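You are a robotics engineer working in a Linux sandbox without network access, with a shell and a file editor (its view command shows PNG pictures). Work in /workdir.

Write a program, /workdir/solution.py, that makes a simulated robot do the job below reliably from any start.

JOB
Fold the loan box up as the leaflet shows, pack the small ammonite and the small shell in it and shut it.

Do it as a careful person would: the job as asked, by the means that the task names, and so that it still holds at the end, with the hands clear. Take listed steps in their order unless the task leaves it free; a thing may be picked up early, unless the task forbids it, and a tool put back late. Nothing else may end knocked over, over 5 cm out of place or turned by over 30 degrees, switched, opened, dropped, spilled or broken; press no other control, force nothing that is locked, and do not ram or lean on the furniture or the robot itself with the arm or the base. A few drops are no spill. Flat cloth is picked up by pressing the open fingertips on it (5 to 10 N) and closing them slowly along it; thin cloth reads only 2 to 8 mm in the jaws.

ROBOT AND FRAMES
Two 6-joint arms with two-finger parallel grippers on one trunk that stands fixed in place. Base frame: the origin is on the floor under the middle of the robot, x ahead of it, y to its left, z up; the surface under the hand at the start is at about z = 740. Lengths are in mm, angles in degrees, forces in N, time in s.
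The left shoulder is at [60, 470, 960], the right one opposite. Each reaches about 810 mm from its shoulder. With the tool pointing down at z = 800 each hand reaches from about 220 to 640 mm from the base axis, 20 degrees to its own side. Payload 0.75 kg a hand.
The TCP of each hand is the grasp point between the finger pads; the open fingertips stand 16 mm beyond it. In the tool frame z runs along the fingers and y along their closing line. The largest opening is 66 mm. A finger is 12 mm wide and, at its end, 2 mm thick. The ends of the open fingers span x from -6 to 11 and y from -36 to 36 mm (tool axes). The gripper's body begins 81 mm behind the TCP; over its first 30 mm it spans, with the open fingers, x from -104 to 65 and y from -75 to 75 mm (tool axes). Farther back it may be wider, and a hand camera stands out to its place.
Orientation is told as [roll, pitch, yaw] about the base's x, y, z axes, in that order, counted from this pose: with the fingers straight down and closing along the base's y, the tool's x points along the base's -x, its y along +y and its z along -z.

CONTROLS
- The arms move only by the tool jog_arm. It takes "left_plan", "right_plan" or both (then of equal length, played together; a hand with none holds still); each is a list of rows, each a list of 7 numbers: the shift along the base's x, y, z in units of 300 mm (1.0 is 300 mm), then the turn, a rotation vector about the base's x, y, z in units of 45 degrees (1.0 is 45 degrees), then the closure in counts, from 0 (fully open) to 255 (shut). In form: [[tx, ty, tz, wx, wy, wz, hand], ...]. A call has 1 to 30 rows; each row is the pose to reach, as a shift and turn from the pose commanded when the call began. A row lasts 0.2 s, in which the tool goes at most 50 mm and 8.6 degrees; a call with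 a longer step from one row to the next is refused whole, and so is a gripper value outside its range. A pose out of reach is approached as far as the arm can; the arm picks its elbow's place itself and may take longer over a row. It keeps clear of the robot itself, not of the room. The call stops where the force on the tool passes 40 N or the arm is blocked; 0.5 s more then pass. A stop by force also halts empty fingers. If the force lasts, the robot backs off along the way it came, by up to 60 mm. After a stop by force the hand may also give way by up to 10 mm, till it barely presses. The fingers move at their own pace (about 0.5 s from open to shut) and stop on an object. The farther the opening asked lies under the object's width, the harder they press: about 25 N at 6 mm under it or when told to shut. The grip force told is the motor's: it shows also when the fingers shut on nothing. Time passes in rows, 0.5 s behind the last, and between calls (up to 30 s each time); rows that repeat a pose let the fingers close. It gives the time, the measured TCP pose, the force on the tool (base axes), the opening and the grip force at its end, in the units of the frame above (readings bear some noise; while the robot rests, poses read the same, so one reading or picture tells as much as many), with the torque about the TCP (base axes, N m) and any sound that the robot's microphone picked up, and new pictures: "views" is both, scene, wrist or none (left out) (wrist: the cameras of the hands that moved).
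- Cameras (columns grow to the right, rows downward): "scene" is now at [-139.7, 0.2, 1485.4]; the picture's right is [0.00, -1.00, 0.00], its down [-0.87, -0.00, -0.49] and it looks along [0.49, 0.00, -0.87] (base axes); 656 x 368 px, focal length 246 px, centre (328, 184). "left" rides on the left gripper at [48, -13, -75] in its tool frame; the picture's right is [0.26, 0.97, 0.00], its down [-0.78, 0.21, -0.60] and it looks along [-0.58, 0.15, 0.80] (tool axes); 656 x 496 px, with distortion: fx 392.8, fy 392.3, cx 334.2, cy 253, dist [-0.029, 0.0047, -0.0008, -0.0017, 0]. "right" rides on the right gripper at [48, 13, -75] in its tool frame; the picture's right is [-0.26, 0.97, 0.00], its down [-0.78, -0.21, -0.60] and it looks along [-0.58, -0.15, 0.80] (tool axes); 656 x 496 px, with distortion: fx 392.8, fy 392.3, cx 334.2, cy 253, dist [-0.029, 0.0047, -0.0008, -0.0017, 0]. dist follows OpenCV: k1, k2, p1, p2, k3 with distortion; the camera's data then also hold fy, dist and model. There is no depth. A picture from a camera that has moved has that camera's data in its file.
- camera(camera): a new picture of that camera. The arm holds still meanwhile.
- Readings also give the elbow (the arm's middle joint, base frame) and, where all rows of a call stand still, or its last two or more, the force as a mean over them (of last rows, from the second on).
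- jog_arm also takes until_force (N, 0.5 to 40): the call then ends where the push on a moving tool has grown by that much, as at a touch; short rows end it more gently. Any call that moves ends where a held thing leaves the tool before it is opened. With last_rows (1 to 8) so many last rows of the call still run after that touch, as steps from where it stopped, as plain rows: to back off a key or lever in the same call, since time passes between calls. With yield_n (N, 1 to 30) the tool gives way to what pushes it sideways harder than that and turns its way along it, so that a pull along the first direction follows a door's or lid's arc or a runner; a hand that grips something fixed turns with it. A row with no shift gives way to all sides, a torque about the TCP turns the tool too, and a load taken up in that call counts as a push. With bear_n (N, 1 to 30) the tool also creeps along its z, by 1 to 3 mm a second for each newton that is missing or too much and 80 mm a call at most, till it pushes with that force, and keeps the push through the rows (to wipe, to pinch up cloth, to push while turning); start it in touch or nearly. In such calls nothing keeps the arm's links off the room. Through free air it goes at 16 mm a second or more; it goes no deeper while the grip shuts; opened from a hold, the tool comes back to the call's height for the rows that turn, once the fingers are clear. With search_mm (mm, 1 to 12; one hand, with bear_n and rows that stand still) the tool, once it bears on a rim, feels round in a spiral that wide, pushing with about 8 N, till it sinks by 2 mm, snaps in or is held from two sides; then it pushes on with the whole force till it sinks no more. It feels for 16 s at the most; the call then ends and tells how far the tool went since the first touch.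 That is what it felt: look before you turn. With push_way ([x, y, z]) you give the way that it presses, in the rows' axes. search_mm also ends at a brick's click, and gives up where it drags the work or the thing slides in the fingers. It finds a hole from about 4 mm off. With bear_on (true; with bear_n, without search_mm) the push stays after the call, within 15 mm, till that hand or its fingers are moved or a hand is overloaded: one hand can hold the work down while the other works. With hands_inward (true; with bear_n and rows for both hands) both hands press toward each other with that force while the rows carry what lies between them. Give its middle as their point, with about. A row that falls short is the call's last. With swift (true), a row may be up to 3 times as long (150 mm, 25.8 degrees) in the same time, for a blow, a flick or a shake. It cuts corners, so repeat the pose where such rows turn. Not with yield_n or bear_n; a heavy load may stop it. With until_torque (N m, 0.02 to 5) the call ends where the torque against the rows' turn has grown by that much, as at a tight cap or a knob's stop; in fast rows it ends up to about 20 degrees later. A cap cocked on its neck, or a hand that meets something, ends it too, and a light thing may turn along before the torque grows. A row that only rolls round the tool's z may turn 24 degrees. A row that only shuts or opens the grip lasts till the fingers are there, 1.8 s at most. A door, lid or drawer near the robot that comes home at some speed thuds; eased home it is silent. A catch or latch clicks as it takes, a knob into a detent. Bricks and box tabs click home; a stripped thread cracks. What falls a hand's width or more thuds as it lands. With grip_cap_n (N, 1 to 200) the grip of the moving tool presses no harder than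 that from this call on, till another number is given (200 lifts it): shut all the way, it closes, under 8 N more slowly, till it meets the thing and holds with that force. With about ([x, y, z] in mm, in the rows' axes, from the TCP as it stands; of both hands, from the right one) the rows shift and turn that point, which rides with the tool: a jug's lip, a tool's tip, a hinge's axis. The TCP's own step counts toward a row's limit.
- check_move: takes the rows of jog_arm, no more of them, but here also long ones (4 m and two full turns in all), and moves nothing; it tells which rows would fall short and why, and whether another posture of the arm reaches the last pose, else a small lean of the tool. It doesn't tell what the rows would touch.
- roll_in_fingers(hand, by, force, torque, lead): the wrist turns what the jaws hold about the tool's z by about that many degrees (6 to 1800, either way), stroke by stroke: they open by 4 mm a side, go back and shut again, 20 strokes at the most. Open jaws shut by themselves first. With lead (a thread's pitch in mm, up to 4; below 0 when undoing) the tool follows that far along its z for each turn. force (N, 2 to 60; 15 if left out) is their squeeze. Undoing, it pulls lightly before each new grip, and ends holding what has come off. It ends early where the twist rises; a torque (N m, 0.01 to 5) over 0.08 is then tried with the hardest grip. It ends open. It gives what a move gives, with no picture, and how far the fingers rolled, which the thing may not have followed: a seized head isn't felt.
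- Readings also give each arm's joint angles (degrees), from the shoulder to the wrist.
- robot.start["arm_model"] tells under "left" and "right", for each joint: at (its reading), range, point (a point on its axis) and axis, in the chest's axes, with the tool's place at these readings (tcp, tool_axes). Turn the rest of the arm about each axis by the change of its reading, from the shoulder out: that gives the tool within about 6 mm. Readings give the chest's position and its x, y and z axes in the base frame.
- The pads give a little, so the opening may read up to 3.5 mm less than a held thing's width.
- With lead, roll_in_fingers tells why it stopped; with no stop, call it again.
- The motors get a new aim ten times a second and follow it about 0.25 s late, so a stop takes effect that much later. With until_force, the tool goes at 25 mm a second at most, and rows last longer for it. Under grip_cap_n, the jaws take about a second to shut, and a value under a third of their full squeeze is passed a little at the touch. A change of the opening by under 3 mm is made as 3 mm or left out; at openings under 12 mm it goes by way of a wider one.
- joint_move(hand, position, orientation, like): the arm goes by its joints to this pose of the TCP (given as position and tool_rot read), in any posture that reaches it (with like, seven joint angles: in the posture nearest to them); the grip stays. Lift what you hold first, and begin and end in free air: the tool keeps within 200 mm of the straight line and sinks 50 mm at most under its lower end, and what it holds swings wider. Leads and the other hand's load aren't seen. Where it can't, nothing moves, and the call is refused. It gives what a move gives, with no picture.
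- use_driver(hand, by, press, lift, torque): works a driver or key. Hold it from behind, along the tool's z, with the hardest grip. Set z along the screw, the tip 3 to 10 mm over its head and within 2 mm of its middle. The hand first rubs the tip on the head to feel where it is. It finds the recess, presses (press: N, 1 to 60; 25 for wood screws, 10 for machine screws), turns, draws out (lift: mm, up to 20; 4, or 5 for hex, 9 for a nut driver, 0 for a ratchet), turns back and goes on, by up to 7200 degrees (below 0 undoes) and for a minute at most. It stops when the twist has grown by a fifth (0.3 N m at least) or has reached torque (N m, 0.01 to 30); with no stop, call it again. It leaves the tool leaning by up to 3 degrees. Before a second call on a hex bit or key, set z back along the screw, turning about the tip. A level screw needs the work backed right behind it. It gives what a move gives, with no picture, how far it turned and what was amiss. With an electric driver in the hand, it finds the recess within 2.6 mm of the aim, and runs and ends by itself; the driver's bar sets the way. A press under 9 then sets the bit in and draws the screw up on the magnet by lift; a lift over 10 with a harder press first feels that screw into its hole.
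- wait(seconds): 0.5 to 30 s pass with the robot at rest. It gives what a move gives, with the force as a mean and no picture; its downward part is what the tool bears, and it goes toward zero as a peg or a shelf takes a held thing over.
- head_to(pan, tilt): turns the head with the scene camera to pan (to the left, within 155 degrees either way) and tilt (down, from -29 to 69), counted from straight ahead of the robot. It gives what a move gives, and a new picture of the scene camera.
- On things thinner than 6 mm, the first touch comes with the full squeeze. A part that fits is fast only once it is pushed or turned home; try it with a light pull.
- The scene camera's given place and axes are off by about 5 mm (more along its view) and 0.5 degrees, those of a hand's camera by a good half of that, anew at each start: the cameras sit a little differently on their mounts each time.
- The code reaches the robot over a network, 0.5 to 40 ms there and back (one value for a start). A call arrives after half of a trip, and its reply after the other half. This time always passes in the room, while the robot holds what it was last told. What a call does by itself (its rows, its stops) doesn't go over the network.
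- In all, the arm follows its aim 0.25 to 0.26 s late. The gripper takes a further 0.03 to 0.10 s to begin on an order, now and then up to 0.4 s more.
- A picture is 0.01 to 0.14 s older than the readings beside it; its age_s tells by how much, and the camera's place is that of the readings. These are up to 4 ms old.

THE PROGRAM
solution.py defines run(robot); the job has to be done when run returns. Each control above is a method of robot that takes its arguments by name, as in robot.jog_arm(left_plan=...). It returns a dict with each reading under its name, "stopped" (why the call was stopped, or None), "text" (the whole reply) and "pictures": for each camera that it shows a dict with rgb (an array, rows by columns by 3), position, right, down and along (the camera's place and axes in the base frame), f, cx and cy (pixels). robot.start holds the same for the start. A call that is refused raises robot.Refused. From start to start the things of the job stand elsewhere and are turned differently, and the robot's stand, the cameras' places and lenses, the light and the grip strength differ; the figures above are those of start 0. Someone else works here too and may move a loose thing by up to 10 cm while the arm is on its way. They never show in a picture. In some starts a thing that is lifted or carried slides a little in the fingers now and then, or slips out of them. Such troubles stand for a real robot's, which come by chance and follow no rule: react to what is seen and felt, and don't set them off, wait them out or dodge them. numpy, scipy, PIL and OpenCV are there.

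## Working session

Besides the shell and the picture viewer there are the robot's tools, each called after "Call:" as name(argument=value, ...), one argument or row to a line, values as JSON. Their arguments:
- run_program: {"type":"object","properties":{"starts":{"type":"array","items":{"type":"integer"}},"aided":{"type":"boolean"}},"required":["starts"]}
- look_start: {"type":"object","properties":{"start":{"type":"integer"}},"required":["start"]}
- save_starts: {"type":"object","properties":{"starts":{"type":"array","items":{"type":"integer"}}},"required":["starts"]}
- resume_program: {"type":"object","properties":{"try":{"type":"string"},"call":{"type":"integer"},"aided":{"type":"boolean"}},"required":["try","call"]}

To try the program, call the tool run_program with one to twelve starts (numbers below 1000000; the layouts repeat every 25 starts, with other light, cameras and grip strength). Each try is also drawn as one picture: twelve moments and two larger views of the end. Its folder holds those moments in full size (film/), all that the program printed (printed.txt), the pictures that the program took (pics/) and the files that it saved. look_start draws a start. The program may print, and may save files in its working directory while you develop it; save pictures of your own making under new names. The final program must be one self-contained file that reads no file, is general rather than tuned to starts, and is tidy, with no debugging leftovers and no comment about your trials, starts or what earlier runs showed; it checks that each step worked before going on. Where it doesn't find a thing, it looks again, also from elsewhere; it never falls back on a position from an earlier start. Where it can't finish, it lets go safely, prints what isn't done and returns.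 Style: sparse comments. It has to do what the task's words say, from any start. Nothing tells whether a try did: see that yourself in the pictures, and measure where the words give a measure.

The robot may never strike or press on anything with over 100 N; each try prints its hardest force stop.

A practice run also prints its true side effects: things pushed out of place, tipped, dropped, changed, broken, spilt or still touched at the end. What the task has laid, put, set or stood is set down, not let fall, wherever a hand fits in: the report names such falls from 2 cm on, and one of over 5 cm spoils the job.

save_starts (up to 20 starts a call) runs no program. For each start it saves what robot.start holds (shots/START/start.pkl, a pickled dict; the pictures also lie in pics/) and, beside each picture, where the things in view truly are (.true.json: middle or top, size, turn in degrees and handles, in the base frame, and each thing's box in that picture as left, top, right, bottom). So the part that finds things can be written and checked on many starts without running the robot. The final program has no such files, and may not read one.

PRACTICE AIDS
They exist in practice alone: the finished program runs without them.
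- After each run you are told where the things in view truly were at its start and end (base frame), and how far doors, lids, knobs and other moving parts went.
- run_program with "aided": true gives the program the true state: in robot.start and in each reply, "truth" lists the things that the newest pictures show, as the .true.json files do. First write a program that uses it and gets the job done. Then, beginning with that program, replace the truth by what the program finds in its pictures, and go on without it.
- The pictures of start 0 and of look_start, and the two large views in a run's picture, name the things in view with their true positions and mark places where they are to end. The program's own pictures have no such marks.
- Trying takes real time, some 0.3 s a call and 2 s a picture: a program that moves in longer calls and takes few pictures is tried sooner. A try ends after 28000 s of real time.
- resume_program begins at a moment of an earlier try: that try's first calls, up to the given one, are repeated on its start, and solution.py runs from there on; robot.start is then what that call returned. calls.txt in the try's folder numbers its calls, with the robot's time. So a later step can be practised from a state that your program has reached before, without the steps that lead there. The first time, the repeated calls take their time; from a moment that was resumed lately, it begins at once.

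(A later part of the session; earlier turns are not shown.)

```bash
cd /workdir && wc -l src/*.py && cat src/g_job.py
```

```text
  110 src/a_kin.py
  103 src/b_box.py
  327 src/c_vision.py
  221 src/d_rig.py
   56 src/e_space.py
  238 src/f_hands.py
  613 src/g_job.py
 1668 total
# ---------------------------------------------------------------- the job

class Crease:
    """A hinge as it lies now; angles count from its parent's plane, in degrees."""

    def __init__(self, world, name, along=0.0, beyond=0.0):
        panel = PANELS[name]
        R, t = world.frames()[panel.parent]
        self.out, self.up = R @ panel.outward, R[:, 2]
        self.axis = np.cross(self.out, self.up)
        self.origin = t + R @ panel.pivot + along * self.axis + beyond * self.out

    def ray(self, angle):
        return self.out * np.cos(rad(angle)) + self.up * np.sin(rad(angle))

    def at(self, r, angle):
        return self.origin + r * self.ray(angle)

    def turned(self, R, angle):
        return rot(self.axis * rad(angle)) @ R


FAR_PLACE, NEAR_PLACE = 345, 397
TRAY_Y, LID_Y = 10, 115
WALL_STANDING = {name: (89.5, 1) for name in HINGES if name in ("top", "inner") or "side" in name or "front" in name}
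SEATS = vec(-36, -6, 0), vec(36, -6, 0)
SHELF = vec(410, 270, TABLE + FOSSIL_HEIGHT / 2)


class Job(Hands):
    def steps(self):
        return [("find the box", self.find_box), ("clear a space for folding", self.clear_space),
                ("lay the blank straight", self.lay_straight), ("raise the sides", self.raise_sides),
                ("fold the ears in", self.fold_ears), ("raise the front wall", self.raise_front),
                ("lock the front wall", self.lock_front), ("raise the lid's wings and flap", self.raise_wings),
                ("pack the fossils", self.pack), ("shut the lid", self.shut)]

    def scene_views(self):
        """Pictures from the head, first straight ahead and then to the sides."""
        self.let_go()
        self.park(*HANDS)
        for pan in (0, 25, -25):
            yield self.rig.view("scene", self.rig.robot.head_to(pan=pan, tilt=61))

    def find_box(self):
        for _ in retries(3, "the blank is not to be seen"):
            for view in self.scene_views():
                self.world.assume_box(15, self.world.find_box(view, self.world.x, 300, np.pi)[1][PLANAR])
                if self.world.update(view):
                    break
            if min(self.calibrate(hand, 7) for hand in HANDS) >= 4:
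                return

    def lay_straight(self):
        self.see("right", (0, 40))
        self.arrange(FAR_PLACE, TRAY_Y - 15, BLANK_SPOTS, 30)
        self.park("left")
        for hand in reversed(HANDS):
            self.calibrate(hand, 7)

    # ------------------------------------------------------------ fossils

    def mat_views(self):
        """Pictures from the head, and then from the hands."""
        yield from self.scene_views()
        for hand, x, y in (("left", 380, 250), ("left", 300, 100), ("left", 500, 100), ("right", 450, -150)):
            R = posture(INWARD[hand], 0, X)
            self.travel(hand, self.facing(hand, R, vec(x, y, TABLE), 380))
            view = self.rig.view(hand)
            self.park(hand)
            yield view

    def fossils(self, count):
        """Where the fossils on the mat lie."""
        found = []
        for view in self.mat_views():
            found += [f for f in find_fossils(self.world, view) if all(np.linalg.norm(f - g) > 35 for g in found)]
            if len(found) >= count:
                break
        return found[:count]

    def in_the_way(self, fossil):
        return fossil[0] < 610 and fossil[1] < SHELF[1] - (28 if self.margin(SHELF) > 25 else 58)

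    def clear_space(self):
        """Sets the fossils to the left of where the box is folded."""
        self.border = find_border(self.world, next(self.scene_views()))
        for _ in retries(8, "the fossils are not out of the way"):
            fossils = sorted(self.fossils(2), key=lambda fossil: (not self.in_the_way(fossil), fossil[1]))
            if len(fossils) < 2:
                continue
            if not self.in_the_way(fossils[0]):
                return
            with self.attempt():
                self.set_aside(*fossils)

    def grasps(self, fossil, others):
        """The hands and poses that can take a fossil, the most upright first."""
        for lean in (0, 12, 24, 36, 45):
            for hand in HANDS:
                if hand == "right" and lean < 24:
                    continue
                toward = level(fossil - shoulder(hand))
                for turn in (0, 30, -30, 60, -60, 90, -90):
                    heading = rot(Z * rad(turn)) @ toward
                    R = posture(heading, lean, np.cross(Z, heading))
                    pose = pinching(R, fossil + R[:, 2] * 6, gap=OPEN)
                    if (self.reaches(hand, pose) and PLATFORM.distance(hand_points(pose)) > 12
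                            and all(hand_blocks(pose).distance(other[None]) > 34 for other in others)):
                        yield hand, pose

    def pick(self, fossil, others):
        """Takes a fossil after a last look from just above it; gives the hand and the fossil's middle, or None."""
        for _ in range(3):
            hand, pose = next(self.grasps(fossil, others), (None, None))
            if not hand:
                raise Trouble("a fossil is out of reach")
            self.park(OTHER[hand])
            self.travel(hand, pose.shifted(-pose.R[:, 2] * 70))
            seen = [f for f in find_fossils(self.world, self.rig.view(hand)) if np.linalg.norm(f - fossil) < 40]
            if not seen:
                return None
            shift, fossil = seen[0] - fossil, seen[0]
            if np.linalg.norm(shift) < 20:
                break
        pose = pose.shifted(shift)
        self.rig.move(hand, pose.shifted(-pose.R[:, 2] * 30))
        self.rig.settle(hand, 2)
        self.rig.push(hand, pose, step=10)
        if self.rig.pose(hand).p[2] < pose.p[2] + 7 and 16 < self.rig.grip(hand, 0, 7, grip_cap_n=15) < 57:
            return hand, fossil
        self.withdraw(hand)
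        return None

    def set_down(self, hand, pose):
        width = self.rig.pose(hand).gap
        self.rig.move(hand, pose.shifted(Z * 8), step=15)
        self.rig.settle(hand, 2)
        self.rig.push(hand, pose.shifted(-Z), step=4)
        self.rig.grip(hand, min(OPEN, width + 12), 4, grip_cap_n=200)
        self.rig.move(hand, self.rig.goal[hand].shifted(Z * 70), step=15)

    def set_aside(self, fossil, other):
        taken = self.pick(fossil, [other])
        if not taken:
            return
        hand, fossil = taken
        held, frames = self.rig.goal[hand], self.world.frames()
        card = [Blocks(PANELS[name].bounds, t, R) for name, (R, t) in frames.items()]
        spots = [vec(x, y, fossil[2]) for x in np.arange(290, max(541, fossil[0]), 10) for y in range(-100, 281, 5)]
        for spot in sorted(spots, key=lambda spot: np.linalg.norm((spot - SHELF) * (0.1, 1, 0))):
            pose = held.shifted(spot - fossil)
            if (self.margin(spot) > 36 and np.linalg.norm(spot - other) > 95
                    and min(piece.distance(spot[None]) for piece in card) > 45
                    and self.reaches(hand, pose) and PLATFORM.distance(hand_points(pose)) > 12):
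                self.rig.move(hand, held.shifted(Z * 30), pose.shifted(Z * 30), step=20)
                self.set_down(hand, pose)
                return
        self.set_down(hand, held)

    # ------------------------------------------------------------ folding with a fingertip

    def edge_posture(self, hand, crease, lean, camera):
        """Fingers that open across a crease, tilted so that only the outer one reaches the table."""
        toward = crease.axis * np.sign(crease.axis @ (crease.origin - shoulder(hand)))
        return crease.turned(posture(toward, lean, crease.out, camera), -9)

    def pry(self, hand, R, crease, span, force, to=60):
        """Presses a fingertip against the edge of a flat panel and lifts the panel by friction."""
        rig, holder = self.rig, self.holder[0]

        def edge(angle, push=0.0, lift=0.0, off=0.0, up=-1.0):
            point = crease.at(span + off, angle) + Z * up
            return touching(R, point, lift * crease.ray(angle + 90) - push * crease.ray(angle), OPEN, crease.out)

        self.travel(hand, edge(0, off=8, up=4))
        rig.settle(hand)
        rig.play({hand: [edge(0, 0, -7, off=6)] * 2}, free=False)
        arc = [edge(0, force * k, lift) for k, lift in ((0.25, -6), (0.5, -5), (0.8, -4), (1, -4), (1, -2))]
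        arc += [edge(angle, force, 4 * min(1, angle / 15)) for angle in range(3, to + 1, 3)]
        rig.play({hand: arc, holder: [self.brace(crease.out * force * k) for k in (0.1, 0.25, 0.4, 0.55)]}, free=False)
        rig.play({hand: [edge(to, force * k, 3) for k in (0.65, 0.3, 0)] + [edge(to - 5, off=13)] * 2,
                  holder: [self.brace(crease.out * force * k) for k in (0.35, 0.15, 0)]}, free=False)

    def sweep(self, hand, R, crease, span, start, to, force, r, tilt=0.0):
        """Pushes a raised panel over with the outer finger, holds it there and lets it spring back."""
        def ride(angle, force):
            if angle > 60:
                return touching(crease.turned(R, -np.interp(angle, (90, 140), (0, tilt))),
                                crease.at(r, angle) - crease.ray(angle + 90) * CARD / 2, crease.ray(angle + 90) * force,
                                np.interp(angle, (60, 90, 130), (OPEN, 40, 14)), crease.out)
            depth = min(16, span * np.sin(rad(angle)) - 3)
            return touching(R, crease.at(span, angle) - crease.ray(80) * depth,
                            crease.ray(155) * force / np.sin(rad(min(90, angle + 25))), OPEN, crease.out)

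        def arc(a, b, force):
            return [ride(angle, force) for angle in np.linspace(a, b, int(abs(b - a) / 10) + 2)]

        beside = ride(start, 0).shifted(crease.out * 12)
        if np.linalg.norm(self.rig.goal[hand].p - beside.p) > 110:
            self.travel(hand, beside.shifted(Z * 20))
        self.rig.move(hand, beside, step=10)
        self.rig.push(hand, *arc(start, to, force))
        self.rig.robot.wait(seconds=5)
        self.rig.push(hand, *arc(to, 0.5 * to, 0))
        self.rig.move(hand, self.rig.goal[hand].shifted(Z * 45 + crease.out * 5))

    def fold(self, name, holding, to, least, force, lean, camera=-1, along=0.0, tilt=0.0):
        """Folds a panel up with the right hand, so far over that it springs back to about `least` degrees or more."""
        panel, world = PANELS[name], self.world
        spot = panel.pivot[:2] * (0.5, 0.9)
        ears = [ear for ear in HINGES if PANELS[ear].parent == name]
        for n in retries(6, f"the {name} does not stay up"):
            with self.attempt():
                if not self.holder or n == 0:
                    self.hold("left", *holding)
                    self.see("right", spot, [name])
                crease, angle = Crease(world, name, along), world.angle(name)
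                R = self.edge_posture("right", crease, lean, camera)
                if angle < 20:
                    self.pry("right", R, crease, panel.span, 17 + n)
                self.sweep("right", R, crease, panel.span, max(20, angle - 10), to, force, 0.75 * panel.span, tilt)
            world.assume_fold(name, 0.59 * to, 35)
            for ear in ears:
                world.assume_fold(ear, -1, 4)
            self.see("right", spot, [name], ears, least)
            if world.angle(name) - world.doubt(name) > least - n:
                return
            if world.angle(name) > 0.45 * to:
                to, force = to + 2, force + 1

    def raise_sides(self):
        self.fold("far side", (45, -15, 24, 43), 145, 77, 5.5, 24)
        self.arrange(NEAR_PLACE, TRAY_Y)
        self.fold("near side", (-45, -15, 24, 43), 145, 77, 5.5, 20)

    # ------------------------------------------------------------ ears

    def turn_ear(self, hand, name):
        """Pinches an ear from above and turns it well past its place."""
        world, rig, side = self.world, self.rig, PANELS[name].parent
        world.assume_fold(side, 86, 5)
        crease, start = Crease(world, name), max(0, world.angle(name))
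        R = tool_axes(-crease.axis * np.sign(crease.axis[2]), crease.up)

        def at(angle, gap=0.0):
            return pinching(crease.turned(R, angle), crease.at(36, angle), gap=gap)

        def roll(angle):
            return abs(world.joints(hand, at(angle).p, at(angle).R)[5])

        if roll(75) > np.pi / 2:
            R = R * (-1, -1, 1)
        self.travel(hand, at(start, 40).shifted(Z * 35))
        rig.settle(hand, 1.5)
        rig.move(hand, at(start, 40), step=10)
        if rig.grip(hand, 0, 6, grip_cap_n=16) > 0.8:
            rig.play({hand: [at(angle) for angle in np.linspace(start, 150, 22)]}, free=False)
            rig.robot.wait(seconds=5)
            rig.play({hand: [at(angle) for angle in np.linspace(150, 88, 10)]}, free=False)
        rig.grip(hand, 26, 3, grip_cap_n=200)
        rig.move(hand, rig.goal[hand].shifted(Z * 50))

    def fold_ears(self):
        for end, hand, y in (("back", "right", -150), ("front", "left", 120)):
            self.arrange(FAR_PLACE + 5, TRAY_Y - 5, front=-y)
            for name in (f"far {end} ear", f"near {end} ear"):
                for _ in retries(4, f"the {name} does not stay in"):
                    with self.attempt():
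                        if not self.holder:
                            self.hold(OTHER[hand], 0, y, 12)
                            self.see(hand)
                        self.turn_ear(hand, name)
                    self.world.assume_fold(name, 86, 30)
                    self.see(hand, check=[name])
                    if self.world.angle(name) > 55:
                        self.world.assume_fold(name, 86, 3)
                        break

    # ------------------------------------------------------------ front wall

    def hold_tray(self):
        self.hold("right", 0, 52, 22, 45, gap=12)
        self.see("left", (0, -60))

    def raise_front(self):
        world = self.world
        for n in retries(5, "the front wall does not stay up"):
            with self.attempt():
                if not self.holder or n == 0:
                    self.hold_tray()
                crease = Crease(world, "front")
                R = self.edge_posture("left", crease, 0, -1)
                if world.angle("front") + world.angle("inner") < 8:
                    self.pry("left", R, Crease(world, "front", beyond=52.4), 50.8, 16 + n, 54)
                self.sweep("left", R, crease, 101, 7, 92, 2.5 + 0.5 * n, 86)
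            world.assume_folds({"front": (41, 18), "top": (4, 3), "inner": (16, 8)})
            self.see("left", (0, -90), ["front", "inner"], ["top"])
            if world.angle("front") > 25:
                return

    def front_crease(self):
        """Where along the front wall the left hand works, and its tool axes for fingers that straddle the wall."""
< truncated lines 313-332 >
... at(22, 85, 3), at(35, 66))
        rig.grip(hand, 30, 3)
        rig.move(hand, rig.goal[hand].shifted(-rig.goal[hand].R[:, 2] * 75), step=20)

    def roll_rim(self):
        """The outer finger stands the front wall up; the inner one rolls the rim over the ears, and both squeeze."""
        rig, hand, start = self.rig, "left", self.world.angle("front")
        crease, R = self.front_crease()

        def outer(wall, r, tilt, gap=OPEN, inward=0.0, down=0.0):
            point = crease.at(r, wall) - crease.ray(wall + 90) * CARD / 2
            return touching(crease.turned(R, -tilt), point, inward * crease.ray(wall + 90) - down * Z, gap, crease.out)

        self.travel(hand, outer(start - 12, 75, 45).shifted(Z * 15))
        rig.move(hand, outer(start - 12, 62, 45), outer(start - 12, 42, 45), step=10)
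        rig.push(hand, *(outer(wall, 42, 45, inward=2.5) for wall in np.linspace(start, 89, 6)), step=10)
        for row in ((42, 42, 52, 2, 0), (41, 28, 48, 2, 1), (40, 12, 43, 0, 3), (38, 2, 40, 0, 4), (29, 0, 36, 0, 4),
                    (21, 0, 30, 0, 4), (12, 0, 24, 0, 3), (8, 0, 14, 0, 2)):
            self.insist({hand: rig.path(hand, [outer(89, *row)], 5)})
        self.insist({hand: [pinching(R, crease.at(8, 90) - crease.out * 3.4, -2 * Z)] * 6}, grip_cap_n=12)

    def insist(self, paths, **options):
        """Plays rows in which the card may snap away from the fingers, which ends a move early."""
        for _ in range(3):
            holding = {self.holder[0]: [self.holder[1]]} if self.holder else {}
            try:
                return self.rig.play({**holding, **paths}, free=False, **options)
            except Stopped as stop:
                if "left the tool" not in str(stop):
                    raise
                paths = {hand: path[-1:] * 3 for hand, path in paths.items()}

    def roll_front(self):
        world = self.world
        if not self.holder:
            self.hold_tray()
        if world.angle("top") + world.angle("inner") < 55:
            self.bend_rim()
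            world.assume_folds({"front": (27, 10), "top": (50, 15), "inner": (14, 5)})
            self.see("left", (0, -90), ["front"], ["top", "inner"])
        self.roll_rim()

    def straddle_front(self):
        crease, R = self.front_crease()
        pose = pinching(R, crease.at(14, 90) - crease.out * 3.4, gap=26)
        self.travel("left", pose.shifted(Z * 45))
        self.rig.settle("left", 1.5)
        self.rig.push("left", pose, pose.shifted(gap=14), step=10)

    def seat_tabs(self, clicks):
        """With the wall between the fingers of the left hand, the right one presses its tabs into the floor."""
        rig = self.rig
        top = touching(posture(unit(X + Y), 20, Y - X) @ rot(-Z * rad(120)), self.on_box(62, -63.5, WALL + CARD))

        def press(force, gap, cap=16):
            self.insist({"left": [rig.goal["left"].shifted(gap=gap)] * 4, "right": [top.shifted(push=-force * Z)]},
                        grip_cap_n=cap)

        self.let_go()
        rig.move("right", rig.goal["right"].shifted(Z * 50), top.shifted(Z * 30 - Y * 90), top.shifted(Z * 10))
        rig.settle("right", 1.2)
        for _ in range(3):
            for force, gap in ((6, None), (7, 0), (7, 0), (13, 0), (20, 0), (20, 12)):
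                press(force, gap)
            if rig.clicks > clicks:
                break
        press(18, 16)
        press(18, 30, 200)
        rig.push("right", top, top.shifted(Z * 25), top.shifted(Z * 50 - Y * 160), step=15)
        rig.move("left", rig.goal["left"].shifted(Z * 70), step=15)

    def lock_front(self):
        """The wall can also stand with its tabs beside their slots: only a click tells that they are in."""
        world, clicks = self.world, self.rig.clicks
        for _ in retries(5, "the tabs of the front wall do not catch"):
            with self.attempt():
                if world.angle("front") < 82:
                    clicks = self.rig.clicks
                    self.roll_front()
                else:
                    self.straddle_front()
                self.seat_tabs(clicks)
            if self.rig.clicks > clicks:
                world.assume_folds({**WALL_STANDING, "front": (88, 12)})
            else:
                world.assume_folds({"front": (65, 20), "top": (55, 15), "inner": (70, 20)})
            self.see("left", (0, -30), ["front"], ["top", "inner"], 76)
            if world.angle("front") >= 82:
                world.assume_folds(WALL_STANDING)
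                if self.rig.clicks > clicks:
                    return

    # ------------------------------------------------------------ lid

    def raise_wings(self):
        """The wings are to stand upright; the flap is to keep the spring with which it holds the lid shut."""
        self.arrange(NEAR_PLACE, LID_Y)
        self.fold("near wing", (-32, 174, 24, 30, 1), 160, 88, 3.5, 18, 1, -8)
        self.fold("flap", (0, 148, 24, 30, 1), 96, 45, 3, 0, tilt=14)
        self.arrange(FAR_PLACE, LID_Y)
        self.fold("far wing", (32, 174, 24, 30, 1), 160, 88, 3.5, 25, 1, 8)

    def stow(self, fossil, others, seat):
        """Carries a fossil low to the nearest wall, lifts it over and sets it on the floor of the box."""
        taken = self.pick(fossil, others)
        if not taken:
            return
        hand, fossil = taken
        held, (origin, axes) = self.rig.goal[hand], self.world.box()
        closing, source = held.R[:, 1] @ axes, (fossil - origin) @ axes
        turn = np.arctan(closing[0] / closing[1])
        out = -Y if source[1] < -HALF_Y - 30 else X * np.sign(source[0])
        wall = np.abs(out) @ (HALF_X, HALF_Y, 0) - out @ seat

        def over(off, z):
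            middle = self.on_box(*seat + out * off + Z * (z + FOSSIL_HEIGHT / 2))
            return Pose(middle + rot(Z * turn) @ (held.p - fossil), rot(Z * turn) @ held.R, 0)

        if not self.reaches(hand, over(0, 0)):
            turn -= np.pi * np.sign(turn)
        self.rig.move(hand, held.shifted(Z * 25), over(wall + 66, 25), over(wall + 39, 60), over(wall - 41, 60),
                      over(0, 35), step=20)
        self.set_down(hand, over(0, CARD / 2))

    def nudge(self, fossil, seat):
        """Slides a fossil over the floor of the box under the fingertips."""
        R, top = posture(-Y, 10, X, 1), fossil[2] + FOSSIL_HEIGHT / 2
        a, b = (touching(R, vec(*point[:2], top), gap=8) for point in (fossil, self.on_box(*seat)))
        self.travel("left", a.shifted(Z * 10))
        self.rig.push("left", a, *(s.shifted(push=-4 * Z) for s in (a, a, b)), b, b.shifted(Z * 40), step=5)

    def contents(self):
        """Where the fossils in the box lie, as seen from straight above."""
        self.see("left")
        self.travel("left", self.facing("left", posture(-Y, 26, X, 1), self.on_box(0, 0), 250, 0.19))
        view = self.rig.view("left")
        self.take_in(view)
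        return find_packed(self.world, view)[:2]

    def pack(self):
        """The fossils are to lie clear of the walls, along which the wings and the flap go down."""
        self.arrange(FAR_PLACE, LID_Y, front=HALF_Y)
        count = 0
        for _ in retries(10, "a fossil is not in the box"):
            loose = self.fossils(2 - count) if count < 2 else []
            packed = self.contents()
            origin, axes = self.world.box()
            astray = [fossil for fossil in packed if (np.abs((fossil - origin) @ axes)[:2] > (47, 27)).any()]
            if len(packed) == 2 and not astray:
                return
            count, loose = len(packed), astray or loose[:2 - len(packed)]
            if loose:
                others = [fossil for fossil in packed + loose if fossil is not loose[0]]
                shunned = np.array([*others, 2 * origin - loose[0]])
                seat = max(SEATS, key=lambda seat: np.linalg.norm(self.on_box(*seat) - shunned, axis=1).min())
                with self.attempt():
                    if astray:
                        self.nudge(loose[0], seat)
                    else:
                        self.stow(loose[0], others, seat)
                        count += 1

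    def lift_lid(self):
        """Lifts the lid by its flap, so that it stays a little off the table."""
        world, rig = self.world, self.rig
        self.hold("left", 0, 45, 18, 25, 1)
        self.see("right", (0, 185), ["flap"])
        crease, flap = Crease(world, "back"), world.angle("flap")
        R = posture(X, 0, crease.out)

        def at(angle, gap=0.0, pull=0.0):
            return pinching(crease.turned(R, flap - 90 + 0.95 * angle), crease.at(WALL + LID, angle) + 12 * crease.ray(flap + angle),
                            pull * (crease.ray(angle) + 0.3 * crease.ray(angle + 90)), gap)

        self.travel("right", at(0, 30).shifted(45 * crease.ray(flap)))
        rig.move("right", at(0, 30), step=12)
        rig.settle("right", 1.5)
        if rig.grip("right", 0) > 0.8:
            rig.play({"right": [at(angle, pull=min(4, 1 + angle)) for angle in range(0, 40, 3)]}, free=False)
            rig.robot.wait(seconds=5)
            rig.play({"right": [at(angle) for angle in range(36, 15, -4)]}, free=False)
        self.withdraw("right")
        world.assume_fold("back", 14, 8)
        self.see("right", (0, 140), ["back"])

    def swing_lid(self):
        """While the left hand holds the front wall, a right fingertip swings the lid over and keeps it there."""
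        world, rig = self.world, self.rig
        self.hold("left", 0, -70, 16, 25, 1, WALL + CARD / 2)
        crease, back, lid = Crease(world, "back"), world.angle("back"), world.angle("lid")
        rig.push("left", self.brace(4 * crease.out))

        def behind(back, lid, r=108, force=1.2, lean=45):
            R, slope = posture(-crease.out, lean, crease.axis), back + lid
            point = crease.at(WALL, back) + r * crease.ray(slope) - crease.ray(slope + 90) * CARD / 2
            corner = R @ vec(np.interp(slope, (120, 150), TIP_X), 0, TIP_Z)
            return Pose(point - corner, R, 0, force * crease.ray(slope + 90))

        if back < 30:
            self.travel("right", behind(4, 0, 185, 0))
            rig.move("right", behind(4, 0, 130, 0), behind(6, 0, 120, 0), behind(20, 0, 118), step=12)
        else:
            self.travel("right", behind(back - 12, lid, force=0))
        rig.push("right", *(behind(angle, max(lid, 5), 114) for angle in range(30, 81, 10) if angle > back),
                 *(behind(90, angle) for angle in range(10, 51, 10) if angle > lid), behind(89, max(lid, 50)), step=12)
        (_, holding), self.holder = self.holder, None
        rig.push("left", holding.shifted(), holding.shifted(Z * 10 - crease.out * 15), holding.shifted(Z * 15 - crease.out * 110), step=12)
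        rig.push("right", behind(90, 57, 100, lean=42), behind(90, 66, 100, lean=40), behind(90, 66, 66, 2, 56), step=6)
        world.assume_folds({"back": (90, 1), "lid": (68, 4), "flap": (world.angle("flap"), 6)})

    def tuck_flap(self):
        """The left hand takes the lid's corner and squeezes the flap in; the right one backs the box meanwhile."""
        world, rig = self.world, self.rig
        self.see("left", (0, -30), check=["lid", "flap"])
        crease, start, R = Crease(world, "back"), world.angle("flap"), rig.goal["right"].R

        def on_lid(lid, r, off=0.0):
            return crease.at(WALL, 90) + r * crease.ray(90 + lid) - (CARD / 2 + off) * crease.ray(180 + lid)

        def spanning(inner, outer, push=0 * Z):
            pointing = np.cross(inner - outer, crease.axis)
            R = tool_axes(-pointing * np.sign(pointing[2]), inner - outer)
            return pinching(R if R[0, 0] < 0 else R * (-1, -1, 1), (inner + outer) / 2, push, np.linalg.norm(inner - outer))

        def corner(lid, flap, squeeze=0.0, down=0.0, off=(0, 0)):
            slope = 90 + lid + flap
            outer = on_lid(lid, LID, -CARD / 2) + 24 * crease.ray(slope) - (CARD / 2 + off[1]) * crease.ray(slope + 90)
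            return spanning(on_lid(lid, LID - 22, off[0]), outer, squeeze * crease.ray(slope + 90) - down * Z)

        def backing(off, height=32, force=0.0):
            point = crease.at(height, 90) + crease.out * (CARD / 2 + off)
            return Pose(point - R @ vec(TIP_X[0], 0, TIP_Z), R, 0, -force * crease.out)

        def level_with_wall(lid, force):
            return spanning(on_lid(lid, LID - 24), on_lid(lid, LID - 24) - 32 * crease.out, -force * Z)

        self.travel("left", corner(66, start, off=(25, 25)).shifted(-8 * crease.out, 50))
        rig.move("left", corner(66, start, off=(3, 8)), step=8)
        rig.settle("left")
        rig.push("left", corner(67, start, down=1.2, off=(0, 3)))
        rig.move("right", rig.goal["right"].shifted(30 * (Z + crease.out)), backing(25, 80), backing(15), backing(2), step=15)
        rig.settle("right")
        flaps = np.linspace(start, 103, 9)
        forces = np.interp(flaps, (55, 95), (0, 3.5))
        self.insist({"left": [corner(67, flap, force, 1.5) for flap, force in zip(flaps, forces)],
                     "right": [backing(0, force=force) for force in forces]})
        self.insist({"left": [corner(lid, 103 - (lid - 70) * 0.8, 3, 2.5) for lid in range(68, 78)]})
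        self.insist({"left": rig.path("left", [level_with_wall(77, 2.5)], 6), "right": [backing(0), backing(3)]})
        self.insist({"left": [level_with_wall(lid, 3) for lid in range(78, 91, 2)] + [level_with_wall(90, 8)] * 2})
        rig.robot.wait(seconds=8)
        rig.push("left", level_with_wall(90, 0), level_with_wall(90, 0).shifted(Z * 40), step=6)
        rig.move("right", backing(40, 45), backing(90, 120))

    def press_lid(self):
        self.hold("left", 0, -45, 10, 25, 1, WALL + CARD)
        self.rig.robot.wait(seconds=8)
        self.let_go()

    def shut(self):
        world = self.world
        for _ in retries(6, "the lid does not stay shut"):
            with self.attempt():
                if world.angle("back") < 8:
                    self.lift_lid()
                    continue
                if world.angle("back") > 80 and world.angle("lid") > 74:
                    self.press_lid()
                else:
                    self.swing_lid()
                    self.tuck_flap()
            world.assume_folds({"back": (80, 20), "lid": (80, 20), "flap": (85, 2)})
            self.see("left", measure=["back", "lid"], enough=85)
            if world.angle("back") > 84 and world.angle("lid") > 85:
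                return
            if world.angle("lid") <= 74:
                world.assume_fold("flap", 54, 6)


def run(robot):
    job = Job(robot)
    steps = job.steps()
    try:
        while steps:
            steps[0][1]()
            steps.pop(0)
    except (Trouble, robot.Refused) as trouble:
        print(f"Stopped: {trouble}. Not done: " + "; ".join(name for name, _ in steps) + ".")
    with suppress(Trouble, robot.Refused):
        if steps:
            job.release()
        job.park(*HANDS)
```

```bash
cd /workdir && cat src/d_rig.py src/f_hands.py
```

```text
# ---------------------------------------------------------------- moving

OPEN = 66.0
TIP_Z, TIP_X = 16.2, (-1.5, 8.5)
STIFFNESS = vec(110, 240, 220, 30, 90, 20)  # N m per radian
JOINT_LOW, JOINT_HIGH = rad([-100, -60, 24, -150, 14, -168]), rad([100, 67, 165, 150, 118, 168])
JOINT_PLAY = rad([60, 2.7, 10, 20, 7, 6])


class Stopped(Trouble):
    """The robot ended a move early."""


class Pose:
    """Where a hand is truly to be, with its opening and the force it is to exert."""

    def __init__(self, p, R, gap=OPEN, push=(0, 0, 0)):
        self.p, self.R, self.gap, self.push = vec(*p), R, gap, vec(*push)

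    def shifted(self, by=(0, 0, 0), gap=None, push=(0, 0, 0)):
        return Pose(self.p + by, self.R, self.gap if gap is None else gap, push)

    def toward(self, other, share):
        return Pose(self.p + (other.p - self.p) * share, rot(rotvec(other.R @ self.R.T) * share) @ self.R,
                    self.gap + (other.gap - self.gap) * share, self.push + (other.push - self.push) * share)


class Servo:
    """Learns how far each joint of an arm lags its command by friction and weight, and commands that much more."""

    def __init__(self, hand, reply):
        self.hand = hand
        self.q = inverse(hand, *read_pose(reply, hand))
        self.friction, self.sag, self.trim = rad([0.2, 0.7, 0.48, 0.17, 0.15, 0.35]), rad([0, 0.16, 0.14, 0.7, 0, 0.7]), np.zeros(6)
        self.P = np.diag(np.r_[np.zeros(6), rad([0.08, 0.2, 0.15, 0.08, 0.1, 0.12]), rad([0, 0.04, 0.08, 0.4, 0.3, 0.5]), np.zeros(6)] ** 2)
        self.way, self.sliding, self.learnt_at = np.zeros(6), np.zeros(6), self.q
        self.aim = self.likely_aim(reply)
        self.P[:6, :6] = np.diag(np.r_[3, 3, 4, rad([0.5, 0.5, 0.5])] ** 2)

    def likely_aim(self, reply):
        """The command under which the arm stands where it does and bears the load that it reads."""
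        J = jacobian(self.hand, self.q)
        load = J[:3].T @ reply[self.hand + "_contact_force"] / 1000 + J[3:].T @ reply[self.hand + "_ft_torque"]
        return forward(self.hand, self.q - load / STIFFNESS - self.sag * weight_torques(self.hand, self.q))

    def reset(self, aim):
        self.aim, self.way, self.sliding = aim, np.zeros(6), np.zeros(6)
        self.P[:6, :] = self.P[:, :6] = 0
        self.P[:6, :6] = np.diag(np.r_[3, 3, 6, rad([0.7, 0.7, 0.7])] ** 2)

    def commands(self, joints, poses, at):
        """What to command, row by row, to pass through these joint angles."""
        aims = []
        self.sliding = np.zeros(6)
        for q, pose in zip(joints, poses):
            moves = np.abs(q - at) > rad(0.06)
            self.way = np.where(moves, np.sign(q - at), self.way)
            self.sliding = np.where(moves, np.where(self.sliding * self.way < 0, 0, self.sliding) + q - at, self.sliding)
            at = np.where(moves, q, at)
            load = jacobian(self.hand, q)[:3].T @ pose.push / 1000 / STIFFNESS
            aim = q + self.way * self.friction - self.sag * weight_torques(self.hand, q) + self.trim + load
            aim = np.clip(aim, JOINT_LOW - JOINT_PLAY, JOINT_HIGH + JOINT_PLAY)
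            aims.append(Pose(*forward(self.hand, aim), pose.gap))
        return aims

    def rows(self, aims):
        p, R = self.aim
        return [[*((a.p - p) / 300).tolist(), *(deg(rotvec(a.R @ R.T)) / 45).tolist(),
                 float(np.clip(255 * (1 - a.gap / OPEN), 0, 255))] for a in aims]

    def learn(self):
        """Takes in where a move through free air ended."""
        (p, R), q = self.aim, self.q
        weight, moved = weight_torques(self.hand, q), min(1.0, np.linalg.norm(q - self.learnt_at))
        self.learnt_at = q
        self.trim *= 1 - moved
        fade = np.r_[np.ones(18), np.full(6, 1 - moved)]
        self.P = self.P * fade * fade[:, None] + np.diag(np.r_[np.zeros(18), np.full(6, rad(0.1) ** 2 * (2 * moved + 0.05))])
        commanded = inverse(self.hand, p, R)
        turn = np.eye(6)
        turn[3:, 3:] = R
        use = np.abs(self.sliding) > rad(0.1)
        H = np.hstack([-np.linalg.pinv(jacobian(self.hand, commanded)) @ turn, np.diag(self.way), -np.diag(weight), np.eye(6)])[use]
        miss = (commanded - q - self.way * self.friction + self.sag * weight - self.trim)[use]
        spread = H @ self.P @ H.T
        noise = rad(0.08) ** 2
        noise = noise + np.maximum(0, miss ** 2 / 4 - np.diag(spread) - noise)
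        gain = self.P @ H.T @ np.linalg.inv(spread + np.diag(noise))
        change = gain @ miss
        self.P = self.P - gain @ H @ self.P
        self.aim = p + change[:3], R @ rot(change[3:6])
        self.friction = np.maximum(self.friction + change[6:12], rad(0.03))
        self.sag, self.trim = self.sag + change[12:18], self.trim + change[18:]


class Rig:
    """The robot, moved in true coordinates."""

    def __init__(self, robot):
        self.robot, self.reply, self.clicks = robot, robot.start, 0
        self.world = World(robot.start)
        self.greys = {camera: [] for camera in SLOT}
        self.servo = {hand: Servo(hand, robot.start) for hand in HANDS}
        self.goal = {hand: self.pose(hand) for hand in HANDS}

    def pose(self, hand):
        return Pose(*self.world.tool(hand, self.servo[hand].q), self.reply[hand + "_finger_gap"])

    def play(self, paths, free=True, **options):
        """Plays one pose per row, for one hand or both; `free` tells that the last pose touches nothing."""
        count, aims = max(map(len, paths.values())), {}
        for hand, path in paths.items():
            servo, path = self.servo[hand], path + path[-1:] * (count - len(path))
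            last, *joints = [self.world.joints(hand, s.p, s.R) for s in (self.goal[hand], *path)]
            aims[hand] = servo.commands(joints, path, servo.q if free else last)
            self.goal[hand] = path[-1]
        while any(aims.values()):
            aims = self.short_rows(aims)
            done = self.send({hand: some[:30] for hand, some in aims.items()}, options)
            aims = {hand: some[done:] for hand, some in aims.items()}
        for hand in paths if free else ():
            self.servo[hand].learn()

    def short_rows(self, aims):
        """Divides the steps that are too long for one row."""
        rows, last = {hand: [] for hand in aims}, [Pose(*self.servo[hand].aim, aims[hand][0].gap) for hand in aims]
        for row in zip(*aims.values()):
            n = 1 + int(max(max(np.linalg.norm(b.p - a.p) / 49, deg(angle_between(a.R, b.R)) / 8.4)
                            for a, b in zip(last, row)))
            for hand, a, b in zip(aims, last, row):
                rows[hand] += [a.toward(b, (k + 1) / n) for k in range(n)]
            last = row
        return rows

    def send(self, aims, options):
        """One call of the robot; tells how many of its rows were run."""
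        self.reply = self.robot.jog_arm(**{hand + "_plan": self.servo[hand].rows(aims[hand]) for hand in aims}, **options)
        text, stopped = self.reply["text"], self.reply["stopped"]
        self.clicks += text.count("click")
        short = dict(re.findall(r"(left|right) hand out of reach.*?row (\d+)", text))
        done = min(*map(int, short.values()), *map(len, aims.values()), 30)
        for hand, servo in self.servo.items():
            servo.q = inverse(hand, *read_pose(self.reply, hand))
            if stopped:
                servo.reset(read_pose(self.reply, hand))
            elif hand in short:
                servo.reset(servo.likely_aim(self.reply))
            elif hand in aims:
                servo.aim = aims[hand][done - 1].p, aims[hand][done - 1].R
        if stopped:
            self.goal = {hand: self.pose(hand) for hand in HANDS}
            raise Stopped(stopped)
        return done

    def between(self, hand, a, b, step):
        """Rows along a straight line, turning the tool the way the joints can."""
        qa, qb = self.world.joints(hand, a.p, a.R), self.world.joints(hand, b.p, b.R)
        turns = [forward(hand, qa + (qb - qa) * s)[1] for s in np.linspace(0, 1, 5)]
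        turn = sum(np.linalg.norm(rotvec(A @ B.T)) for A, B in zip(turns, turns[1:]))
        n = int(max(1, np.ceil(np.linalg.norm(b.p - a.p) / step), np.ceil(deg(turn) / min(5.5, step / 2)), np.ceil(abs(b.gap - a.gap) / 22)))
        poses = [a.toward(b, (i + 1) / n) for i in range(n)]
        if turn > rad(45):
            for i, pose in enumerate(poses):
                pose.R = self.world.tool(hand, qa + (qb - qa) * (i + 1) / n)[1]
        return poses

    def path(self, hand, poses, step):
        return [s for a, b in zip([self.goal[hand], *poses], poses) for s in self.between(hand, a, b, step)]

    def move(self, hand, *poses, step=30.0, **options):
        self.play({hand: self.path(hand, poses, step)}, **options)

    def push(self, hand, *poses, step=8.0, **options):
        self.move(hand, *poses, step=step, free=False, **options)

    def grip(self, hand, gap, rows=5, **options):
        """Opens or shuts the fingers on the spot, and tells their opening."""
        goal = self.goal[hand]
        self.play({hand: [goal.shifted(gap=gap, push=goal.push)] * rows}, free=False, **options)
        return self.pose(hand).gap

    def rest(self, hand):
        """Stops pushing against the joints' friction, which would add to the force read."""
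        self.servo[hand].way[:] = 0
        self.push(hand, self.goal[hand])

    def settle(self, hand, within=0.8):
        for _ in range(4):
            if np.linalg.norm(self.pose(hand).p - self.goal[hand].p) < within:
                break
            self.play({hand: [self.goal[hand]]})

    def view(self, name, reply=None):
        view = View(name, reply or self.robot.camera(camera=name), self.reply, np.median(self.greys[name] or 0.0))
        self.greys[name].append(view.grey)
        return view


def tip(R, gap=0.0, finger=0):
    """From the TCP to the lowest corner of a fingertip (finger: its sign along the tool's y)."""
    share = np.clip(0.5 - 3 * R[2, 0], 0, 1)
    return R @ vec(TIP_X[0] + (TIP_X[1] - TIP_X[0]) * share, finger * gap / 2, TIP_Z)


def touching(R, point, push=(0, 0, 0), gap=0.0, outward=None):
    """The pose with the fingertips at a point; with `outward`, only the finger that lies that way."""
    finger = 0 if outward is None else np.sign(R[:, 1] @ outward)
    return Pose(point - tip(R, gap, finger), R, gap, push)


def pinching(R, point, push=(0, 0, 0), gap=0.0):
    """The pose with a point midway between the ends of the fingers."""
    return Pose(point - R @ vec(np.mean(TIP_X), 0, TIP_Z), R, gap, push)


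def posture(toward, lean, closing, camera=-1):
    """Tool axes for fingers that point down and lean toward a direction; the camera is behind (-1) or ahead (1)."""
    R = tool_axes(toward * np.sin(rad(lean)) - Z * np.cos(rad(lean)), closing)
    return R if R[:, 0] @ toward * camera > 0 else R * (-1, -1, 1)


# ---------------------------------------------------------------- getting about

OTHER = {"left": "right", "right": "left"}
INWARD = {"left": -Y, "right": Y}
PARKED = {"left": Pose((300, 430, 960), DOWN), "right": Pose((300, -430, 960), DOWN)}
BLANK_MIDDLE = vec(0, 56, 0)
BLANK_SPOTS = [*((0, y) for y in (-150, -95, -30, 30, 95, 150, 210, 265)),
               *((x, y) for x in (-105, 105) for y in (-95, 0, 95)),
               *((x, y) for x in (-55, 55) for y in (-145, 150, 220))]
TRAY_SPOTS = [(0, 30), (0, 200)]


def level(direction):
    return unit(direction * (1, 1, 0))


def retries(count, failure):
    """Numbers the attempts at something, and gives up after the last."""
    yield from range(count)
    raise Trouble(failure)


class Hands:
    """What the two hands do at every step: travel, look, hold the box down and shift it."""

    def __init__(self, robot):
        self.rig = Rig(robot)
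        self.world = self.rig.world
        self.random = np.random.default_rng(0)
        self.holder = None
        self.border = np.zeros((0, 3))

    def margin(self, point):
        """How far a point lies from the mat's border."""
        return np.linalg.norm((self.border - point)[:, :2], axis=1).min(initial=500)

    def on_box(self, x, y, z=CARD / 2):
        origin, axes = self.world.box()
        return origin + axes @ vec(x, y, z)

    def reaches(self, hand, pose):
        q = self.world.joints(hand, pose.p, pose.R)
        return (JOINT_LOW < q).all() and (q < JOINT_HIGH).all()

    def fits(self, hand, pose):
        return self.reaches(hand, pose) and room_for(pose) > 20 and hands_apart(pose, self.rig.goal[OTHER[hand]]) > 20

    def travel(self, hand, pose):
        """Goes up, across and down to a pose; by way of the arm's own side if the other hand is near."""
        frames = list(self.world.frames().values())
        top = max(TABLE + 55, *((solid @ frames[i][0][2]).max() + frames[i][1][2] for i, solid in SOLIDS))
        a, b = (s.shifted(Z * max(0, top + 45 - s.p[2])) for s in (self.rig.goal[hand], pose))
        other = self.rig.goal[OTHER[hand]]
        for aside in (0, 80, 160):
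            c, d = (s.shifted(-INWARD[hand] * aside) for s in (a, b))
            if all(hands_apart(s, other) > 15 for s in self.rig.between(hand, c, d, 40)[:-1]):
                break
        self.rig.move(hand, *((a, c, d, b, pose) if aside else (a, b, pose)), step=40)

    def park(self, *hands):
        for hand in hands:
            if np.linalg.norm(self.rig.goal[hand].p - PARKED[hand].p) > 20:
                self.travel(hand, PARKED[hand])

    def withdraw(self, hand):
        """Opens the fingers a little and draws them back along their length."""
        goal = self.rig.goal[hand]
        gap = min(OPEN, self.rig.pose(hand).gap + 14)
        self.rig.push(hand, goal.shifted(gap=gap), goal.shifted(gap=gap), goal.shifted(gap=gap),
                      goal.shifted(Z * 15 - goal.R[:, 2] * 35, gap), step=12, grip_cap_n=200)

    def release(self):
        self.holder = None
        for hand in HANDS:
            with suppress(Stopped):
                self.withdraw(hand)

    @contextmanager
    def attempt(self):
        """After a move that the robot ended early, both hands let go."""
        try:
            yield
        except Stopped:
            self.release()

    def take_in(self, view, hinges=()):
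        """Fits the box to a view: near where it should be, else farther off, else with other angles."""
        world = self.world
        known = world.x.copy(), world.P.copy()
        for spread, reach, give in ((5, 30, 2.9), (50, 130, 2.9), (10, 50, 12)):
            world.assume_box(spread)
            for name in HINGES:
                if name not in hinges:
                    world.assume_fold(name, world.angle(name), give if world.angle(name) > 3 else give / 10)
            if world.update(view, reach):
                return True
            world.x, world.P = known[0].copy(), known[1].copy()
        return False

    def facing(self, hand, R, point, distance, raised=0.05):
        """The pose in which the hand's camera sees a point a little above the gap between the fingers."""
        eye, axes = self.world.mount[hand]
        return Pose(point - R @ (eye + distance * unit(axes[:, 2] - raised * axes[:, 1])), R)

    def see(self, hand, spot=(0, 0), measure=(), check=(), enough=180):
        """Looks at a spot of the box, from other sides if need be, till the box and the hinges to measure are found."""
        world, found = self.world, False
        for turn, distance in ((0, 330), (50, 330), (-50, 330), (0, 430), (90, 380), (-90, 380)):
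            heading = rot(Z * rad(turn)) @ INWARD[hand]
            pose = self.facing(hand, posture(heading, 0, np.cross(Z, heading)), self.on_box(*spot), distance)
            if not self.fits(hand, pose):
                continue
            self.travel(hand, pose)
            found |= self.take_in(self.rig.view(hand), (*measure, *check))
            if found and all(world.doubt(name) < max(3, (world.angle(name) - enough) / 2) for name in measure):
                return
        if not found and not self.take_in(self.rig.view("scene"), (*measure, *check)):
            raise Trouble("the box is not to be seen")

    def calibrate(self, hand, count):
        """Looks at the flat blank in many postures, from which the arm's and the camera's errors follow."""
        poses, joints = [], []
        for _ in range(4000):
            spot = self.on_box(*self.random.uniform((-40, -100), (40, 200)))
            toward = rot(Z * self.random.uniform(-1.2, 1.2)) @ level(spot - shoulder(hand))
            R = posture(toward, self.random.uniform(0, 42), np.cross(Z, toward)) @ rot(Z * self.random.uniform(-3, 3))
            pose = self.facing(hand, R, spot, self.random.uniform(190, 330), 0.15)
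            if unit(pose.p + R @ self.world.mount[hand][0] - spot)[2] > 0.65 and 840 < pose.p[2] < 1000 and pose.p[0] > 280 and self.fits(hand, pose):
                poses.append(pose)
                joints.append(self.world.joints(hand, pose.p, pose.R))
            if len(poses) == 80:
                break
        joints, chosen = np.array(joints) * (2, 2, 1, 1, 2, 1), [0]
        while len(chosen) < min(count, len(poses)):
            chosen.append(np.linalg.norm(joints[:, None] - joints[chosen], axis=2).min(1).argmax())
        seen = 0
        for i in sorted(chosen, key=lambda i: joints[i, 5]):
            self.travel(hand, poses[i])
            view = self.rig.view(hand)
            seen += self.world.update(view, 60) or self.take_in(view)
        self.park(hand)
        return seen

    def hold(self, hand, x, y, force, lean=40, camera=-1, z=CARD / 2, gap=20):
        """Presses a spot of the box onto the table."""
        self.let_go()
        pose = touching(posture(INWARD[hand], lean, X, camera), self.on_box(x, y, z), gap=gap)
        self.make_way(hand, pose)
        self.travel(hand, pose.shifted(Z * 6))
        self.rig.settle(hand, 1.5)
        self.holder = hand, pose.shifted(push=-force * Z)
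        self.rig.push(*self.holder, step=3)
        self.rig.rest(hand)

    def brace(self, force):
        """The holding hand's row for taking up a push of the working hand."""
        hand, pose = self.holder
        return pose.shifted(push=pose.push + force)

    def let_go(self):
        if self.holder:
            hand, pose = self.holder
            self.holder = None
            self.rig.push(hand, pose.shifted(), pose.shifted(Z * 30))

    def make_way(self, hand, pose):
        """Sends the other hand to its own side if it is near where this one is to go."""
        other = self.rig.goal[OTHER[hand]]
        if min(hands_apart(other, pose.shifted(Z * up)) for up in (0, 80, 160)) < 50:
            self.travel(OTHER[hand], other.shifted(-INWARD[OTHER[hand]] * 150 + Z * 30))

    def arrange(self, x, y, spots=TRAY_SPOTS, lean=20, front=0):
        """Drags the box's floor to (x, y), lid to the right; farther right if the mat is to reach `front` to its left."""
        self.let_go()
        y -= next((shift for shift in range(0, 120, 5) if self.margin(vec(x, y + front - shift, TABLE)) > 10), 0)
        for _ in retries(9, "the box does not follow the fingers"):
            error = vec(x, y, np.pi) - self.world.x[PLANAR]
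            error[2] = wrap(error[2])
            if abs(error[0]) < 7 and abs(error[1]) < 12 and abs(error[2]) < rad(4):
                return
            with self.attempt():
                self.drag(*self.plan_drag(error, spots, lean))
            self.see("right", (0, 40))

    def plan_drag(self, error, spots, lean):
        """Two fingertips' places on the box, for as much of the way as both hands reach."""
        start = self.world.x[PLANAR]
        middles = [vec(*pose[:2], TABLE + CARD) + rot(Z * pose[2]) @ BLANK_MIDDLE for pose in (start, start + error)]

        def carried(spot, share):
            middle = middles[0] + (middles[1] - middles[0]) * share
            return middle + rot(Z * (start[2] + error[2] * share)) @ (vec(*spot, 0) - BLANK_MIDDLE)

        def tracks(hand, share):
            for spot in spots:
                points = np.array([carried(spot, share * s) for s in np.linspace(0, 1, 5)])
                if points[:, 0].min() <= 265 or min(map(self.margin, points)) < 8:
                    continue
                toward = level(points[2] - shoulder(hand) + INWARD[hand] * 400)
                for less in (0, 10, 20):
                    R = posture(toward, lean - less, np.cross(Z, toward)) @ rot(Z * SIDE[hand] * np.pi / 2)
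                    poses = [touching(R, point) for point in points]
                    if all(self.reaches(hand, s) and room_for(s) > 12 for s in poses):
                        yield points, poses
                        break

        def worth(pair):
            (a, _), (b, _) = pair
            stretch = max(np.linalg.norm(p - shoulder(hand), axis=1).max() for p, hand in zip((a, b), HANDS))
            return min(np.linalg.norm(a[0] - b[0]), 200) - 0.5 * stretch

        for share in (1, 0.6, 0.35, 0.2):
            rights = list(tracks("right", share))
            for (_, left), (_, right) in sorted(((a, b) for a in tracks("left", share) for b in rights),
                                                key=worth, reverse=True):
                if min(map(hands_apart, left, right)) > 25 and (left[0].p - right[0].p)[1] > 0:
                    return {"left": left, "right": right}, (*carried((0, 0), share)[:2], start[2] + error[2] * share)
        raise Trouble("the box is out of reach")

    def drag(self, tracks, end):
        rig = self.rig
        for hand, track in tracks.items():
            self.make_way(hand, track[0])
            self.travel(hand, track[0].shifted(Z * 6))
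            rig.settle(hand, 2)
        count = 1 + int(max(np.linalg.norm(t[-1].p - t[0].p) for t in tracks.values()) / 28)
        rows = {}
        for hand, track in tracks.items():
            push = 4.5 * level(track[-1].p - track[0].p) - 10 * Z
            rows[hand] = [track[0].shifted(Z * 3), track[0], *(track[0].shifted(push=-f * Z) for f in (5, 10, 10)),
                          *(a.toward(b, (k + 1) / count).shifted(push=push)
                            for a, b in zip(track, track[1:]) for k in range(count)),
                          *(track[-1].shifted(push=-f * Z) for f in (10, 5, 0)),
                          *(track[-1].shifted(Z * up) for up in (5, 15, 35))]
        rig.play(rows, free=False)
        self.world.assume_box(8, end)
```

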